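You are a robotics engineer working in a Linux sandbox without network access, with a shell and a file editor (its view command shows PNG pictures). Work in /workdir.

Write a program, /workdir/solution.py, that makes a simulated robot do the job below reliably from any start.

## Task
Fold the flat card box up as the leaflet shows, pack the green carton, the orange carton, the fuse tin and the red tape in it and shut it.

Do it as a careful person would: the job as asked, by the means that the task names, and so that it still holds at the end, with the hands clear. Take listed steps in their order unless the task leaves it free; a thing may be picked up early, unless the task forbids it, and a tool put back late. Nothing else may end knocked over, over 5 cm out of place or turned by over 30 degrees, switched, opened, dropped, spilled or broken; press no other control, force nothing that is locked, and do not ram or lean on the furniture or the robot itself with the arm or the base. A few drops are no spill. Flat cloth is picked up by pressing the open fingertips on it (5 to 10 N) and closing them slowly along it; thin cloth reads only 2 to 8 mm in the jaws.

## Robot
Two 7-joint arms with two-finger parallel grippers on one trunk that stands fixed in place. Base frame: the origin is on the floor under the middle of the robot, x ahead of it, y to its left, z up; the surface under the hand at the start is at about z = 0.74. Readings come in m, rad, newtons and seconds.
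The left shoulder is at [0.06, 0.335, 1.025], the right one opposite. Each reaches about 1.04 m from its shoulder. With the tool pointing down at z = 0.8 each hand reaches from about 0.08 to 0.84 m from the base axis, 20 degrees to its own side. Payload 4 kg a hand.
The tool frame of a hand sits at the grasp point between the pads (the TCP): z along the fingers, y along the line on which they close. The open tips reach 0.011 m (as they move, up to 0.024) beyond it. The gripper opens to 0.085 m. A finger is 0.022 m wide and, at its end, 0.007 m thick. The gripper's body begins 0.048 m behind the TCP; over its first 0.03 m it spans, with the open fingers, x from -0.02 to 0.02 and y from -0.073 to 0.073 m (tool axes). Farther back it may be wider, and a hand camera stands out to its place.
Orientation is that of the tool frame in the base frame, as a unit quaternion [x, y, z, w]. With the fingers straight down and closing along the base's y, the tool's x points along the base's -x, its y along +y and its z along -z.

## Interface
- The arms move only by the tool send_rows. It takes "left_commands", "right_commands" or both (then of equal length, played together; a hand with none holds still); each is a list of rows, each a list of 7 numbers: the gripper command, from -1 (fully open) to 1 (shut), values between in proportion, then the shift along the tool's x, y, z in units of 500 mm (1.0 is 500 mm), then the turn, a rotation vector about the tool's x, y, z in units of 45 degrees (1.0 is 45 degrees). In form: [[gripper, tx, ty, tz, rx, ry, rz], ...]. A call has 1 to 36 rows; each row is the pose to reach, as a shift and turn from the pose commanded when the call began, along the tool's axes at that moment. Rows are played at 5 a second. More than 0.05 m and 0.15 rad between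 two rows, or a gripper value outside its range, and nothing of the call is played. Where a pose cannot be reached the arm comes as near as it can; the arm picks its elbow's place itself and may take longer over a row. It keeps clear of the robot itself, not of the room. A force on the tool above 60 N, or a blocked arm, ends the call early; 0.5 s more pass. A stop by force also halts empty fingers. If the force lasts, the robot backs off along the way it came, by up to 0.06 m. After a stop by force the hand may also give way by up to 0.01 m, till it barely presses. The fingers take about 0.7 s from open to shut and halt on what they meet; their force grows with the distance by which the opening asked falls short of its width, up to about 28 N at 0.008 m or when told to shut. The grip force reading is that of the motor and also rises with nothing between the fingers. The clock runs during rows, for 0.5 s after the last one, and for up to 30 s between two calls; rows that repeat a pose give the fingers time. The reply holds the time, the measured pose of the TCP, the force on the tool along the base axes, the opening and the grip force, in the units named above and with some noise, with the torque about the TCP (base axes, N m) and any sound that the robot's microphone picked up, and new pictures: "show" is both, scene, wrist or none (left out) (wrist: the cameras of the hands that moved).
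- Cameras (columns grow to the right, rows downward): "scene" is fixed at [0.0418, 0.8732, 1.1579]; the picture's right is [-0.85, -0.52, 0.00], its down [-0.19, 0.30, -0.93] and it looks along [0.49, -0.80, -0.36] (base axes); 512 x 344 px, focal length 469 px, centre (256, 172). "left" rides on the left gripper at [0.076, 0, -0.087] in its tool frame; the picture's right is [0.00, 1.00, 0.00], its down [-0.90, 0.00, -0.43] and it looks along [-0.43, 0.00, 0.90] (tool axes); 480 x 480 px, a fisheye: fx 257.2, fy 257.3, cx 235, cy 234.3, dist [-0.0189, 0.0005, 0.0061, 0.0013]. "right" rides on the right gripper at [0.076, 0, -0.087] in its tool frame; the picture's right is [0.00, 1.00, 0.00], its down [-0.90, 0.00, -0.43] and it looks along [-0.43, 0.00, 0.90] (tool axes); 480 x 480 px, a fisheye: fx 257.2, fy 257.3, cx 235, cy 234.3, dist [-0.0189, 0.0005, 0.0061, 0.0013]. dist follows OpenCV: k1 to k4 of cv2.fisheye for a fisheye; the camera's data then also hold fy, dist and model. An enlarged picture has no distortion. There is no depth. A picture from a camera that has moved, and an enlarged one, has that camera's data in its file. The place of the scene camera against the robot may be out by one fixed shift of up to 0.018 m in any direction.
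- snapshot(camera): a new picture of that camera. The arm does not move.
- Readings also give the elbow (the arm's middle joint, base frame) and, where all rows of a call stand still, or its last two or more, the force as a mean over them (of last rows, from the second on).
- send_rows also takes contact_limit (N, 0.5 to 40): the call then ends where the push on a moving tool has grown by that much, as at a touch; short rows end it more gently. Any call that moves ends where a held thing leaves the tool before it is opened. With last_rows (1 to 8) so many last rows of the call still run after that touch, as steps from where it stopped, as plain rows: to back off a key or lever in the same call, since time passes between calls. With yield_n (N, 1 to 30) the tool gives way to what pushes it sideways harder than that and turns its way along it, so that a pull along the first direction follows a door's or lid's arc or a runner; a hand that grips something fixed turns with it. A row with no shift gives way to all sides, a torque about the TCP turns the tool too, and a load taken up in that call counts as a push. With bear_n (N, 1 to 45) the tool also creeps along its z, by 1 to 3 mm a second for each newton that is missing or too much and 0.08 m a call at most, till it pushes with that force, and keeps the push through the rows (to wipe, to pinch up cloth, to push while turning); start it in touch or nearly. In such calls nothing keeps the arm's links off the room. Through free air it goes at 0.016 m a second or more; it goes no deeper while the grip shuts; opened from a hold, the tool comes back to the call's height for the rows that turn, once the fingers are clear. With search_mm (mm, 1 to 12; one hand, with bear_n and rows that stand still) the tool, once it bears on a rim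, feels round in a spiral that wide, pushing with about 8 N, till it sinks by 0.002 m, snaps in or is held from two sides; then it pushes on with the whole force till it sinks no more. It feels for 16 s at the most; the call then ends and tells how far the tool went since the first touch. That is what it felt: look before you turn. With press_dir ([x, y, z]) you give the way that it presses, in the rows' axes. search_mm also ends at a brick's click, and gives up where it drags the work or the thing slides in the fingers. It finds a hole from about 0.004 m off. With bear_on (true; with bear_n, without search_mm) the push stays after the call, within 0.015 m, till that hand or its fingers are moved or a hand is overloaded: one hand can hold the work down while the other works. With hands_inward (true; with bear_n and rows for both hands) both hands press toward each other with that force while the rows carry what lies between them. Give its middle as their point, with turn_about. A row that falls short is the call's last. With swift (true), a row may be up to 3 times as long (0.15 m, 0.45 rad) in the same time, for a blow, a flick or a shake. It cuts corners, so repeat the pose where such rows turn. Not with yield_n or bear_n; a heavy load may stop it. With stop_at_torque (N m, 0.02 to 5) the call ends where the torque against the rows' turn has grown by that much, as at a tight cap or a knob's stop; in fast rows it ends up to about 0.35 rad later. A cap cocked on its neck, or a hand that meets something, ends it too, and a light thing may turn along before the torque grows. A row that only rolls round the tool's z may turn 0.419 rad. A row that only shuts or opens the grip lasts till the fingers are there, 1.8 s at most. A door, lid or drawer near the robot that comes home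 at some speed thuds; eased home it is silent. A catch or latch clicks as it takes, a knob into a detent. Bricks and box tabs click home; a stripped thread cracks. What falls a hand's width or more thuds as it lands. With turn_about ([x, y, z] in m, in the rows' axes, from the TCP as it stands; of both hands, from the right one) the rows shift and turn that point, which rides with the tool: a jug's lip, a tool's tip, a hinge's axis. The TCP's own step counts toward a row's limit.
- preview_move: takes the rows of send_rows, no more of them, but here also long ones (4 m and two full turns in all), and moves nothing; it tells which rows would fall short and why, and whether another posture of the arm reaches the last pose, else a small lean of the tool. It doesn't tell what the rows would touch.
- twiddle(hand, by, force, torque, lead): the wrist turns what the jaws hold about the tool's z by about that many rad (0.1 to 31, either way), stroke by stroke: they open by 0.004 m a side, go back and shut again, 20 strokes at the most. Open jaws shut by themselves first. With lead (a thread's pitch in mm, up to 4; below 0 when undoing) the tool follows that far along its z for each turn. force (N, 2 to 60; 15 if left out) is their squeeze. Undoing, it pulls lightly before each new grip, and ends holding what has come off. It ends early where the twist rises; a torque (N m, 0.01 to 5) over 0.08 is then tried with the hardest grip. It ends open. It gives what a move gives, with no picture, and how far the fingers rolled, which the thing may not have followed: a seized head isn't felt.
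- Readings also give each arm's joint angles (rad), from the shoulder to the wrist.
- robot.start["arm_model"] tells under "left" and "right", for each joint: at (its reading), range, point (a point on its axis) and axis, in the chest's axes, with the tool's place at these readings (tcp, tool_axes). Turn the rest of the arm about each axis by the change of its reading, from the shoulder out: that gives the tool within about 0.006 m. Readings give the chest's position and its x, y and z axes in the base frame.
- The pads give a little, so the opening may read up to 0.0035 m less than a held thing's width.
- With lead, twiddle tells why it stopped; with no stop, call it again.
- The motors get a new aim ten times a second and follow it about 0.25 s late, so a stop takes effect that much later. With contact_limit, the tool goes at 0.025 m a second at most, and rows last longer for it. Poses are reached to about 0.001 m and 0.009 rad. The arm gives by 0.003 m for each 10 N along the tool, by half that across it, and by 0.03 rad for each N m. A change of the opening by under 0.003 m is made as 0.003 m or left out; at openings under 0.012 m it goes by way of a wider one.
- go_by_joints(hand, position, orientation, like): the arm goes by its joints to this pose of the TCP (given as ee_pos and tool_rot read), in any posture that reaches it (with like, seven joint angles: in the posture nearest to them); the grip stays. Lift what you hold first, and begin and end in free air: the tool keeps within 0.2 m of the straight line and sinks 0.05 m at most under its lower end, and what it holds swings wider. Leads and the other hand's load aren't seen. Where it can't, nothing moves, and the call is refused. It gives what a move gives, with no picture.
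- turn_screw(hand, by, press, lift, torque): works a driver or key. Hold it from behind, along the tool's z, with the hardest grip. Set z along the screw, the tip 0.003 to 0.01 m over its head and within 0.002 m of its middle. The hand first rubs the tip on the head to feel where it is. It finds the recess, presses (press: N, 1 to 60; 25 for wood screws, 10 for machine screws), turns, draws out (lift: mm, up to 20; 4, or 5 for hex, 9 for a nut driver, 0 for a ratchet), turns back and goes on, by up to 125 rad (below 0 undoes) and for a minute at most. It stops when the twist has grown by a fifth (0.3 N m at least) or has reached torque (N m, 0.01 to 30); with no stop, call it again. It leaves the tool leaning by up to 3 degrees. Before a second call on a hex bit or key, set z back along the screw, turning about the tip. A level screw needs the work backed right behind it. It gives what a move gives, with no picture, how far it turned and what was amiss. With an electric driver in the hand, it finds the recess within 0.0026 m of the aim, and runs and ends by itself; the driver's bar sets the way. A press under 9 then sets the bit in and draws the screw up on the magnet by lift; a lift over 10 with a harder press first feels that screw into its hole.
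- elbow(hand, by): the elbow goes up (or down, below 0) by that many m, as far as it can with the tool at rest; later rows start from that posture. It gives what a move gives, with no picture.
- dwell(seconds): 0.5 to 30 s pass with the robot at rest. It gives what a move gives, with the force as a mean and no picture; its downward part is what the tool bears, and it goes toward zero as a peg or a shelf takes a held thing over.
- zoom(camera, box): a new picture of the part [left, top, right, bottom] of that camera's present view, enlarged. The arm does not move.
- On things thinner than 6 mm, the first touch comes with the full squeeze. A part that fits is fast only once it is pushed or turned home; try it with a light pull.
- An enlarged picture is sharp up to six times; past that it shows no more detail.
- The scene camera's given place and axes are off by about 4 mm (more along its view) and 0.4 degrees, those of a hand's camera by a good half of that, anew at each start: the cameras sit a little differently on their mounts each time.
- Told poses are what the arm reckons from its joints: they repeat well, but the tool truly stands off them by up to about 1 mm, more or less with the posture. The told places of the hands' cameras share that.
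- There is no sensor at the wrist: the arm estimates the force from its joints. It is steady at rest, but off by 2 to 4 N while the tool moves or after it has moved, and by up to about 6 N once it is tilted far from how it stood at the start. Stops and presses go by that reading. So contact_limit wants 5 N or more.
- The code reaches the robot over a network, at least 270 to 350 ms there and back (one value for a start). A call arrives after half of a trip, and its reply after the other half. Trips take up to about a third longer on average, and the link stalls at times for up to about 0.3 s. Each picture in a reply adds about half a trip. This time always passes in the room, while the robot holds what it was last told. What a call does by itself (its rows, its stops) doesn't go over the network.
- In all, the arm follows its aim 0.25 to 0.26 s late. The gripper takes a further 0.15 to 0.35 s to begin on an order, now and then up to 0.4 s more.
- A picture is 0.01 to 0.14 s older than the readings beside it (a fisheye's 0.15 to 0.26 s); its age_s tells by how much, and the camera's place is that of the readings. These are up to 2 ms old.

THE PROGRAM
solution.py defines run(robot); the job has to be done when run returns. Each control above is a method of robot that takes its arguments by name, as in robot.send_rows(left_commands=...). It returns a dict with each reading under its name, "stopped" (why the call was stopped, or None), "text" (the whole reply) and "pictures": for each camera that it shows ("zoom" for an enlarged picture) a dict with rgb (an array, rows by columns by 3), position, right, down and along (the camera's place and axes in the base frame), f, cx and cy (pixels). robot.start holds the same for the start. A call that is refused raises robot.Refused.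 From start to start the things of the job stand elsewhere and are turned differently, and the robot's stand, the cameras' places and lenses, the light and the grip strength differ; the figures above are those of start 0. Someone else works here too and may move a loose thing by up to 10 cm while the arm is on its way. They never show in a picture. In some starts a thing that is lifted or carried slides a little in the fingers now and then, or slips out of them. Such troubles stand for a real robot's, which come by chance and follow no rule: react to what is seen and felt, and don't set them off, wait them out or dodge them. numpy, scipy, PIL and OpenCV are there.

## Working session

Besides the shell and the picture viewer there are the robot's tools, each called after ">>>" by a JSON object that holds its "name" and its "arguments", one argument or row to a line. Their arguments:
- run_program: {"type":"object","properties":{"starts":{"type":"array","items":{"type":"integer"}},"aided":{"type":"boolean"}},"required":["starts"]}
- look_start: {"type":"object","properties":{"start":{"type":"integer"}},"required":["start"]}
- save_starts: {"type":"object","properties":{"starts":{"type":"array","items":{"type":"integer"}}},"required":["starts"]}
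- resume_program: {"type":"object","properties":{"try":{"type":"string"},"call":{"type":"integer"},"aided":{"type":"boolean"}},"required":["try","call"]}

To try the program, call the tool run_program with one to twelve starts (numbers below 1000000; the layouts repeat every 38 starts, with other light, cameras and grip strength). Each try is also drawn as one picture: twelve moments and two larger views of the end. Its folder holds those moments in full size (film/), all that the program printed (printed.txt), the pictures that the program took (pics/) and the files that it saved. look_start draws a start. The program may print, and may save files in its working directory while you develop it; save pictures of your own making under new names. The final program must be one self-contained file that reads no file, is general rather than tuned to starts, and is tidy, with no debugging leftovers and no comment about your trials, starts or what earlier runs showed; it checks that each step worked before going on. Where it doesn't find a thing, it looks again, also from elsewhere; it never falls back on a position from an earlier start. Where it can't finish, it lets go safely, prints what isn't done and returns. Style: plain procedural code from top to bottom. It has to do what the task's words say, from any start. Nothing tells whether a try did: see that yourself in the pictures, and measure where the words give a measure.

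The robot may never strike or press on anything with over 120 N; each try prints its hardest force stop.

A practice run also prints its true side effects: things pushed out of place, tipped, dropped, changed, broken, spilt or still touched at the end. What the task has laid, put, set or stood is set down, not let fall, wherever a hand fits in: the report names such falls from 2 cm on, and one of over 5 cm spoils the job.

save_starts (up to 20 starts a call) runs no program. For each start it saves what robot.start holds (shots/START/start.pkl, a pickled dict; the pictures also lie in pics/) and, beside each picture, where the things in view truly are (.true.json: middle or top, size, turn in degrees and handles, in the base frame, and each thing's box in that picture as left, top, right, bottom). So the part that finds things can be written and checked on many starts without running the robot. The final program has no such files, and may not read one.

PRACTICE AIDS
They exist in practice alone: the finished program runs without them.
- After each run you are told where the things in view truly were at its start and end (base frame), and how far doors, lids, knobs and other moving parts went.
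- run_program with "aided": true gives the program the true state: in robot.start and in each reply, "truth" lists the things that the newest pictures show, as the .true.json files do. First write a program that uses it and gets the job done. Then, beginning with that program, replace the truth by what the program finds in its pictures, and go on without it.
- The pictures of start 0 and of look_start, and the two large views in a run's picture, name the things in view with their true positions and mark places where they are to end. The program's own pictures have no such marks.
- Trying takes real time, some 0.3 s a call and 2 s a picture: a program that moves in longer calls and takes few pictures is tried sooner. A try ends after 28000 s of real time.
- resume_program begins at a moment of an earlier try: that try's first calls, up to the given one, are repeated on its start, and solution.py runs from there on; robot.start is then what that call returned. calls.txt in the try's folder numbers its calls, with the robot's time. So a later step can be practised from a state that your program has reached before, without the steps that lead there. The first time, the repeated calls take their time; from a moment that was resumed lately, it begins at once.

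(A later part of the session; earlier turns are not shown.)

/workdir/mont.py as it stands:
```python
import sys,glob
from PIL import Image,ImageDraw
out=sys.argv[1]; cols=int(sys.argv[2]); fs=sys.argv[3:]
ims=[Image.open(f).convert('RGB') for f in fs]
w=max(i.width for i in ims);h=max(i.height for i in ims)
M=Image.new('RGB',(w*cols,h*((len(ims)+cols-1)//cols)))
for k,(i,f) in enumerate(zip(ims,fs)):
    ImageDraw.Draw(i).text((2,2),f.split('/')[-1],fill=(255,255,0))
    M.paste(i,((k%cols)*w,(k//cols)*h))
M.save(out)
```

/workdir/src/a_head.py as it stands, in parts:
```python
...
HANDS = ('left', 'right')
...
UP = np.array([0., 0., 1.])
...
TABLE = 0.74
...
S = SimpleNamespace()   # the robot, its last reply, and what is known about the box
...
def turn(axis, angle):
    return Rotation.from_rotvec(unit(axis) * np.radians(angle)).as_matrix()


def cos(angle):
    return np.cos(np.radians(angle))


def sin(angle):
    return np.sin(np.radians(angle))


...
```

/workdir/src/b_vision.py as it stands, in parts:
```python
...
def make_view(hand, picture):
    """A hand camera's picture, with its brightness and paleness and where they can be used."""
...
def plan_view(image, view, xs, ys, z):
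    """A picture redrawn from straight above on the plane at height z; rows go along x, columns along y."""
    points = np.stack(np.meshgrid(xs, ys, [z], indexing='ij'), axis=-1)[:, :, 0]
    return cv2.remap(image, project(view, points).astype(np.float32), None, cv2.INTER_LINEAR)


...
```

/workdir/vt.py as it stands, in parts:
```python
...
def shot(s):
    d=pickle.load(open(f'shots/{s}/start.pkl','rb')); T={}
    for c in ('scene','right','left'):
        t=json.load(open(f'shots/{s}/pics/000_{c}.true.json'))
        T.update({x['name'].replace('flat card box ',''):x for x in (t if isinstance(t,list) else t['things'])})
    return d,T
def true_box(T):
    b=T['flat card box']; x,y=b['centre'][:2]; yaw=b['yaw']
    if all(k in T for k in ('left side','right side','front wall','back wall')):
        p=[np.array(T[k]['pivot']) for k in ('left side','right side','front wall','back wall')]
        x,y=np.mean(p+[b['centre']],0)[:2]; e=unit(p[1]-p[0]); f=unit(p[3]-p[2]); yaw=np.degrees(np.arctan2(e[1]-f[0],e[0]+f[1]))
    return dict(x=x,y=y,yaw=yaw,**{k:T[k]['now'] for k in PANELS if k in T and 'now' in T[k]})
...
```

View /workdir/start0/pics/000_scene.png

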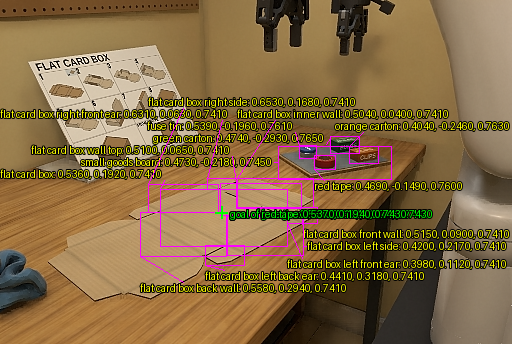

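View /workdir/start0/pics/000_left.png

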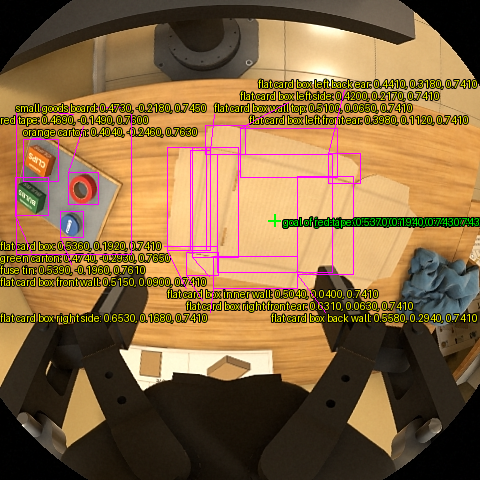

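View /workdir/start0/pics/000_right.png

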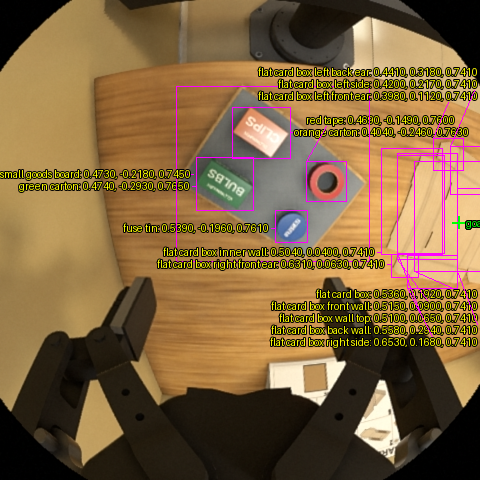

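```bash
cd /workdir; cat > t2.py <<'E'
from vt import *
for s in range(38):
    d,T=shot(s); tb=true_box(T); B=T['small goods board']
    if s==0:
        for k in ('small goods board','green carton','red tape','fuse tin','orange carton'): print({a:b for a,b in T[k].items() if a!='box'})
    c=np.array(B['centre'][:2]); R=turn(UP,B['yaw'])[:2,:2]; sz=np.array(B['size'][:2])/2
    left=max((c+R@(sz*(i,j)))[1] for i in(-1,1) for j in (-1,1))
    G=[T[k] for k in ('green carton','orange carton','fuse tin','red tape')]
    gy=max(g['centre'][1] for g in G)
    def poly(g):
        c=np.array(g['centre'][:2]); R=turn(UP,g['yaw'])[:2,:2]; sz=np.array(g['size'][:2])/2
        if 'carton' in g['name']: return np.array([c+R@(sz*(i,j)) for i in np.linspace(-1,1,21) for j in np.linspace(-1,1,21)])
        return np.array([c+sz[0]*np.array([cos(a),sin(a)]) for a in range(0,360,6)])
    P=[poly(g) for g in G]
    gap=min(np.linalg.norm(P[i][:,None]-P[j],axis=2).min() for i in range(4) for j in range(i))
    print(s,'(%.2f,%.2f,%.0f)'%(tb['x'],tb['y'],tb['yaw']),'L%.0f d%.0f gap%.0f'%(left*1e3,(left-gy)*1e3,gap*1e3),'x%.2f-%.2f'%(min(g['centre'][0] for g in G),max(g['centre'][0] for g in G)),end=' | ' if s%3<2 else '\n')
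E
python3 t2.py
```

```text
{'name': 'small goods board', 'centre': [0.473, -0.218, 0.745], 'size': [0.17, 0.24, 0.011], 'yaw': 146.0, 'tilt': 0, 'foot_top_z': [0.74, 0.751]}
{'name': 'green carton', 'centre': [0.474, -0.293, 0.765], 'size': [0.066, 0.038, 0.028], 'yaw': -124.0, 'tilt': 0, 'foot_top_z': [0.751, 0.779]}
{'name': 'red tape', 'centre': [0.469, -0.149, 0.76], 'size': [0.052, 0.052, 0.019], 'yaw': 146.0, 'tilt': 0, 'foot_top_z': [0.751, 0.77]}
{'name': 'fuse tin', 'centre': [0.539, -0.196, 0.761], 'size': [0.045, 0.045, 0.02], 'yaw': 146.0, 'tilt': 0, 'foot_top_z': [0.751, 0.771]}
{'name': 'orange carton', 'centre': [0.404, -0.246, 0.763], 'size': [0.06, 0.04, 0.024], 'yaw': -124.0, 'tilt': 0, 'foot_top_z': [0.751, 0.775]}
0 (0.54,0.19,-12) L-71 d78 gap36 x0.40-0.54 | 1 (0.51,-0.04,-90) L-206 d49 gap36 x0.37-0.50 | Traceback (most recent call last):
  File "/workdir/t2.py", line 3, in <module>
    d,T=shot(s); tb=true_box(T); B=T['small goods board']
                                   ~^^^^^^^^^^^^^^^^^^^^^
KeyError: 'small goods board'
```

```bash
cd /workdir; python3 - <<'E'
from vt import *
ims=[]
for s in (1,2,5,13,17,22,35,10):
    d,T=shot(s); S.mount_error={h:np.zeros(6) for h in HANDS}
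    xs=np.arange(.9,.1,-.0028); ys=np.arange(.62,-.55,-.0028)
    o=[]
    for h in HANDS:
        v=make_view(h,d['pictures'][h]); o.append(plan_view(v.rgb,v,xs,ys,TABLE))
    im=np.where((ys>-.08)[None,:,None],o[0],o[1]); im=Image.fromarray(np.clip(im-8,0,255).astype(np.uint8)); D=ImageDraw.Draw(im)
    P=lambda x,y:((.62-y)/.0028,(.9-x)/.0028)
    D.rectangle([*P(.52+.1413,.11+.315),*P(.52-.1413,.11-.1785)],outline=(0,255,0)); D.text((2,2),str(s),fill=(255,0,0))
    im.save(f'/tmp/p{s}.png'); ims.append(f'/tmp/p{s}.png')
import os; os.system('python3 mont.py m.png 3 '+' '.join(ims))
E
```

```text
(no output)
```

View /workdir/m.png

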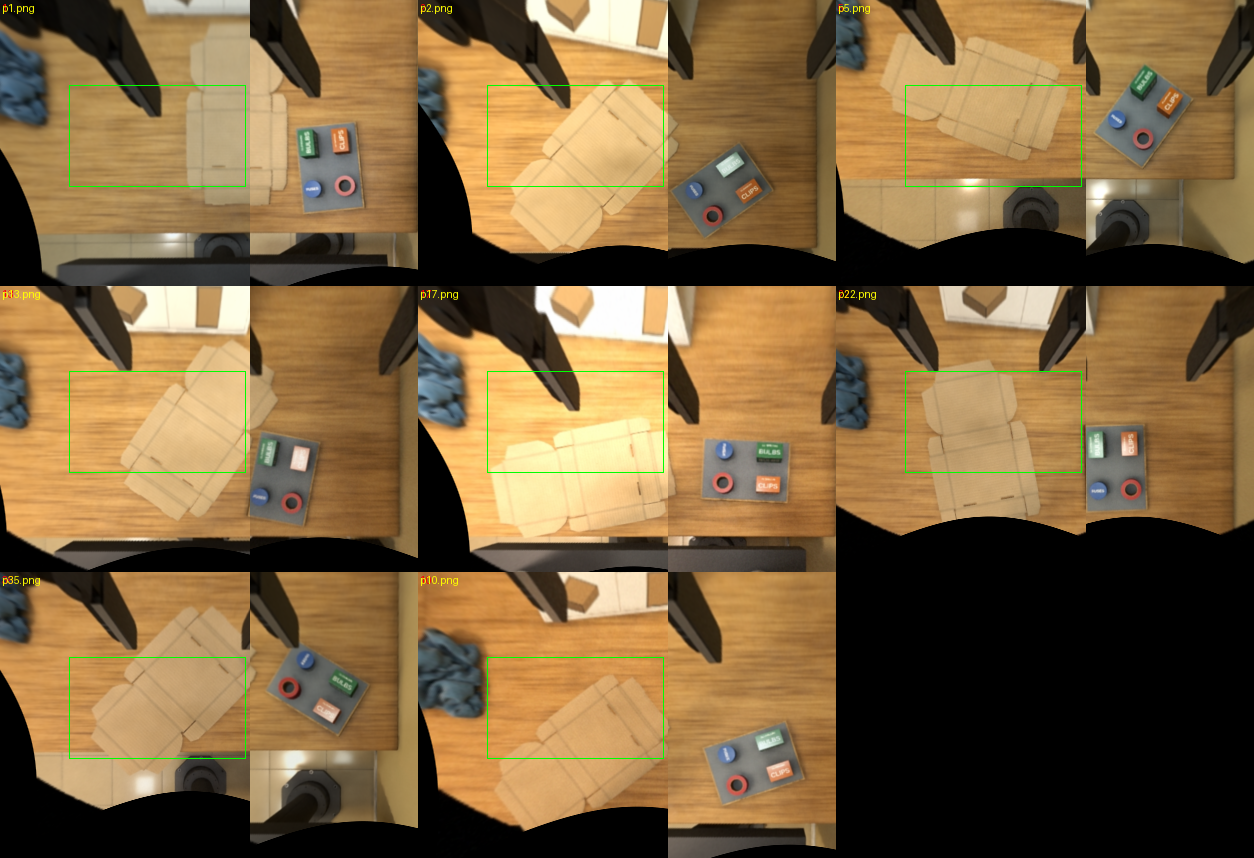

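```bash
cd /workdir; ls runs | tr '\n' ' '; for r in 026 027 028; do echo "== $r"; sed -n '/^def run/,$p' runs/${r}_start8/solution.py | tac | sed '/^def run/q' | tac; done; sed -E 's/ (LS|RS|L[FB]E|R[FB]E)=-?[0-9]+//g' runs/027_start8/log.txt | cut -c1-170 | head -50
```

```text
003_start0 004_start0 005_start0 006_start8 007_start8 008_start8 009_start8 010_start8 011_start8 012_start8 013_start8 014_start8 015_start8 016_start8 017_start8 018_start8 019_start8 020_start8 021_start8 022_start8 023_start8 024_start8 025_start8 026_start8 027_start8 028_start8 029_start8 030_start8 031_start8 032_start8 == 026
def run(robot):
    init(robot); relocate('right')
    try: roll_in('right')
    except Stop as e: log('STOP',e)
== 027
def run(robot):
    init(robot); relocate('right')
    try:
        seat('right')
        lift('left',0.87)
        shift_box('right',[0.52,0.05,0.74],0); relocate()
        X,Y=V(1,0),V(0,1)
        for sx in (-1,1):
            holder('right',-sx*0.02,0.17,side=-sx*X*3,park=tip(W(sx*0.12,0.3,0.12),lean(Y,5,Y)))
            pry('left',W(sx*0.0925,0.215),sx*X,0.0355,Y,top=55)
            overfold('left',W(sx*0.0925,0.215),sx*X,0.0355,Y,tilt=10,top=160,press=15)
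        holder('right',0,0.18,side=-Y*3,park=tip(W(0,0.32,0.12),lean(Y,5,X)))
        pry('left',W(0,0.278),Y,0.037,X,top=55)
        overfold('left',W(0,0.278),Y,0.037,X,tilt=20,top=160,press=15)
    except Stop as e: log('STOP',e)
== 028
def run(robot):
    init(robot); relocate('left'); sc=G.robot.snapshot(camera='scene')['pictures']['scene']
    try:
        pinch_front('right')
        raise_back('left')
        shut_lid('left','right')
        zoom_at('scene',sc,W(0,0,0.02),90)
    except Stop as e: log('STOP',e)
seat right t=306.2 p [0.4998 0.032  0.8109] err mm [0. 0. 0.] deg 0.0 F [-5.1, -1.8, 22.7] w 0.0
 [0.509, 0.107, 0.741] -8.0 0 FW=91 IW=85 WT=94
set [0.509, 0.107, 0.741] -8.0 0 FW=89 IW=85 WT=94
pinch right t=314.7 p [0.4984 0.0295 0.7839] err mm [-0.1  0.3 -0.1] deg 0.3 F [-0.1, -0.6, 0.6] w 0.0097
moved right t=316.8 p [ 0.5204 -0.0281  0.784 ] err mm [0.4 0.4 0. ] deg 0.3 F [-0.7, -0.5, -0.4] w 0.0097
shifted [0.519, 0.051, 0.742] 0.0 0 FW=89 IW=85 WT=94
hold right t=333.3 p [0.5418 0.2123 0.7685] err mm [0. 0. 0.] deg 0.0 F [2.6, -0.2, 24.7] w 0.0
   stopped stopped in row 6 (left hand): the force on the tool changed by as much as w
push left t=342.7 p [0.4347 0.2654 0.7541] err mm [-5.5 -0.3 -0.4] deg 0.8 F [-8.5, 2.3, 5.0] w 0.0855
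z0 -0.0001 edge 0.0342 f 8.5059 off 0.0093
pried left t=345.8 p [0.4461 0.2659 0.7775] err mm [-8.3  0.2 -1.6] deg 0.8 F [-12.3, 2.9, 1.9] w 0.0855
 [0.521, 0.052, 0.741] -1.0 0 IW=85 LLW=38
set [0.521, 0.052, 0.742] -1.0 0 IW=85 LLW=15
tilt 10
over left t=360.1 p [0.4418 0.2652 0.7681] err mm [0. 0. 0.] deg 0.0 F [4.1, 0.4, 15.8] w 0.0
 [0.521, 0.052, 0.742] -1.0 0 IW=85 LLW=172
set [0.521, 0.052, 0.742] -1.0 0 IW=85 LLW=99
hold right t=377.0 p [0.5004 0.2119 0.7685] err mm [0. 0. 0.] deg 0.0 F [-2.3, -1.6, 24.9] w 0.0
   stopped stopped in row 6 (left hand): the force on the tool changed by as much as w
push left t=385.1 p [0.6061 0.2671 0.7554] err mm [6.7 1.8 1.2] deg 0.6 F [15.9, 1.1, -0.6] w 0.0855
z0 -0.0004 edge 0.0353 f 15.8971 off 0.0064
pried left t=388.2 p [0.5925 0.2667 0.7827] err mm [5.  1.4 1.9] deg 0.6 F [10.8, 2.5, 3.1] w 0.0855
 [0.519, 0.051, 0.742] 0.0 0 IW=85 LLW=99 RLW=47
set [0.519, 0.051, 0.742] 0.0 0 IW=85 LLW=99 RLW=20
tilt 10
over left t=402.3 p [0.5998 0.2647 0.7684] err mm [0. 0. 0.] deg 0.0 F [-0.4, -0.5, 14.9] w 0.0
 [0.519, 0.051, 0.742] 0.0 0 IW=85 LLW=99 RLW=172
set [0.519, 0.051, 0.742] 0.0 0 IW=85 LLW=99 RLW=99
hold right t=419.6 p [0.521  0.2211 0.7686] err mm [0. 0. 0.] deg 0.0 F [-1.5, -2.9, 24.2] w 0.0
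   stopped stopped in row 6 (left hand): the force on the tool changed by as much as w
push left t=427.4 p [0.5206 0.3236 0.7544] err mm [ 0.7  6.5 -0.1] deg 0.8 F [1.6, 11.0, 0.1] w 0.0855
z0 -0.0001 edge 0.0367 f 11.0041 off 0.0085
pried left t=430.5 p [0.5204 0.3099 0.7826] err mm [0.5 6.6 1.2] deg 0.9 F [1.3, 8.4, 3.7] w 0.0855
 [0.519, 0.05, 0.742] 0.0 0 IW=85 LLW=99 LF=51 RLW=99
set [0.519, 0.05, 0.742] 0.0 0 IW=85 LLW=99 LF=23 RLW=99
tilt 20
over left t=444.7 p [0.5206 0.3177 0.7679] err mm [0. 0. 0.] deg 0.0 F [-1.0, -0.7, 14.7] w 0.0
 [0.519, 0.05, 0.742] 0.0 0 IW=85 LLW=99 LF=172 RLW=99
set [0.519, 0.05, 0.742] 0.0 0 IW=85 LLW=99 LF=100 RLW=99
```

```bash
cd /workdir; python3 - <<'E'
import pickle
d=pickle.load(open('shots/0/start.pkl','rb')); print(list(d)); print({k:(v if k!='rgb' else v.shape) for k,v in d['pictures']['left'].items()})
E
head -5 runs/032_start8/calls.txt; cat runs/032_start8/printed.txt | head; sed -E 's/ (LS|RS|L[FB]E|R[FB]E)=-?[0-9]+//g' runs/026_start8/log.txt | cut -c1-170 | tail -32
```

```text
['stopped', 'text', 'clock', 'left_ee_pos', 'left_tool_rot', 'left_ft_force', 'left_torque', 'left_width', 'left_finger_force', 'left_joint angles', 'left_elbow', 'right_ee_pos', 'right_tool_rot', 'right_ft_force', 'right_torque', 'right_width', 'right_finger_force', 'right_joint angles', 'right_elbow', 'chest position', 'chest axes', 'pictures', 'arm_model']
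{'position': array([0.3663, 0.1249, 1.1577]), 'right': array([-0.0026,  1.    , -0.0017]), 'down': array([0.9026, 0.0031, 0.4306]), 'along': array([ 4.306e-01, -4.000e-04, -9.026e-01]), 'f': 257.2, 'cx': 235.0, 'cy': 234.3, 'fy': 257.3, 'dist': array([-0.0189,  0.0005,  0.0061,  0.0013]), 'model': 'fisheye', 'age_s': 0.223, 'rgb': (480, 480, 3)}
1 6.8 s send_rows
2 8.3 s send_rows
3 14.0 s send_rows
4 15.7 s send_rows
5 18.1 s send_rows
   stopped stopped in row 9 (right hand): the held thing left the tool; the commanded 
d4 right t=277.7 p [0.5012 0.0442 0.7914] err mm [0. 0. 0.] deg 0.0 F [-1.2, -0.6, 2.1] w 0.0379
 [0.509, 0.108, 0.741] -7.0 0 FW=91 IW=21 WT=98
d5 right t=280.5 p [0.5004 0.0395 0.7722] err mm [0.6 1.  2.5] deg 0.4 F [-0.7, -1.8, 7.2] w 0.0304
 [0.509, 0.108, 0.741] -7.0 0 FW=91 IW=56 WT=98
d6 right t=282.8 p [0.4994 0.0315 0.7743] err mm [-0.3 -6.3 -1.8] deg 0.9 F [-2.6, -9.0, -1.4] w 0.0127
 [0.509, 0.108, 0.742] -8.0 0 FW=91 IW=108 WT=73
tilt-3 right t=284.6 p [0.4993 0.0309 0.7749] err mm [ 0.1 -3.2 -3. ] deg 0.8 F [-0.1, -4.8, -1.9] w 0.0099
 [0.509, 0.108, 0.742] -8.0 0 FW=91 IW=108 WT=72
tilt1 right t=286.5 p [0.4991 0.03   0.7749] err mm [ 0.3 -1.1 -3.7] deg 0.8 F [1.1, -1.7, -7.1] w 0.0092
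 [0.509, 0.108, 0.741] -8.0 0 FW=90 IW=108 WT=73
tilt4 right t=288.1 p [0.4986 0.0296 0.7749] err mm [ 0.1  0.7 -3.9] deg 1.9 F [3.4, 1.5, -7.7] w 0.0099
 [0.509, 0.108, 0.741] -8.0 0 FW=90 IW=108 WT=72
tilt0 right t=290.0 p [0.4985 0.03   0.7748] err mm [-0.2 -0.1 -3.7] deg 0.6 F [-0.9, -1.6, -7.2] w 0.0092
 [0.509, 0.108, 0.741] -8.0 0 FW=90 IW=106 WT=74
tilt-6 right t=292.8 p [0.4989 0.0307 0.7765] err mm [ 0.2  0.6 -1.3] deg 1.9 F [-1.0, 1.8, 1.0] w 0.0108
 [0.509, 0.107, 0.742] -8.0 1 BW=1 FW=91 IW=102 WT=78
   > heard: click, click
tilt-14 right t=295.1 p [0.4991 0.031  0.7761] err mm [0.4 0.5 0.2] deg 2.5 F [-0.5, 0.8, 3.6] w 0.0153
 [0.509, 0.107, 0.742] -8.0 1 FW=91 IW=100 WT=80
set [0.509, 0.107, 0.741] -8.0 0 FW=89 IW=98 WT=81
```

```bash
cd /workdir; for r in 024 025; do echo == $r; sed -E 's/ (LS|RS|L[B]E|R[B]E)=-?[0-9]+//g; s/ right t=[0-9.]+ p \[[^]]*\]//; s/^ \[[^]]*\]//' runs/${r}_start8/log.txt | cut -c1-130 | tail -$([ $r = 024 ] && echo 26 || echo 10) | head -20; done
```

```text
== 024
set [0.508, 0.105, 0.741] -8.0 0 IW=2 LFE=80 RFE=81 WT=12
lift err mm [ 0.7 -1.2  0.1] deg 0.4 F [-1.5, -2.9, 2.1] w 0.0
 -8.0 0 FW=9 IW=16 LFE=80 RFE=81 WT=73
deep err mm [ 0.8 -1.2  0. ] deg 0.4 F [1.2, -3.0, 2.4] w 0.0
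 -8.0 0 FW=5 IW=13 LFE=80 RFE=81 WT=74
mid err mm [ 0.4 -0.7  0.4] deg 0.3 F [-0.2, -1.6, 1.6] w 0.0
 -8.0 0 FW=17 IW=11 LFE=80 RFE=81 WT=102
roll err mm [0.6 0.6 1.6] deg 0.5 F [0.9, -0.8, 2.4] w 0.0
 -8.0 0 FW=6 IW=12 LFE=85 RFE=85 WT=125
back err mm [ 0.2  0.1 -0.5] deg 0.5 F [0.3, 1.2, 0.0] w 0.0
 -8.0 0 FW=7 IW=5 LFE=80 RFE=81 WT=65
up err mm [ 0.9 -2.   0.1] deg 0.5 F [0.2, -5.5, -0.6] w 0.0853
 -7.0 0 FW=82 IW=5 LFE=88 RFE=89 WT=64
d2 err mm [ 1.1 -0.8  0.6] deg 0.2 F [0.5, -3.3, 0.2] w 0.0461
 -7.0 0 FW=84 IW=5 LFE=89 RFE=90 WT=61
d3 err mm [ 0.3 -0.7  0.5] deg 0.3 F [-1.6, -3.2, 1.9] w 0.0323
 -7.0 0 FW=87 IW=7 LFE=93 RFE=93 WT=86
d4 err mm [0.7 0.8 6.7] deg 0.7 F [-3.9, -3.3, 10.5] w 0.0265
 -8.0 0 FW=90 IW=17 WT=98
d5 err mm [ 1.   2.2 12. ] deg 0.7 F [-5.2, -3.4, 18.8] w 0.0168
== 025
 -7.0 0 FW=91 IW=16 LFE=94 RFE=94 WT=98
d5 err mm [0.8 0.2 7. ] deg 0.6 F [-2.9, -5.5, 12.2] w 0.0248
 -7.0 0 FW=91 IW=46 LFE=92 RFE=92 WT=99
d6 err mm [1.2 3.8 4.4] deg 1.1 F [-0.6, -0.7, 5.9] w 0.0196
 -7.0 0 FW=89 IW=61 LFE=90 RFE=90 WT=97
d7 err mm [1.2 3.7 4.4] deg 1.2 F [-0.2, -1.0, 6.1] w 0.0192
 -7.0 0 FW=89 IW=62 LFE=90 RFE=90 WT=97
d8 err mm [ 1.2  3.7 17.4] deg 1.2 F [-6.2, -6.4, 27.2] w 0.0192
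 -7.0 0 FW=89 IW=62 LFE=90 RFE=90 WT=96
set [0.509, 0.107, 0.741] -7.0 0 FW=52 IW=34 LFE=88 RFE=87 WT=66
```

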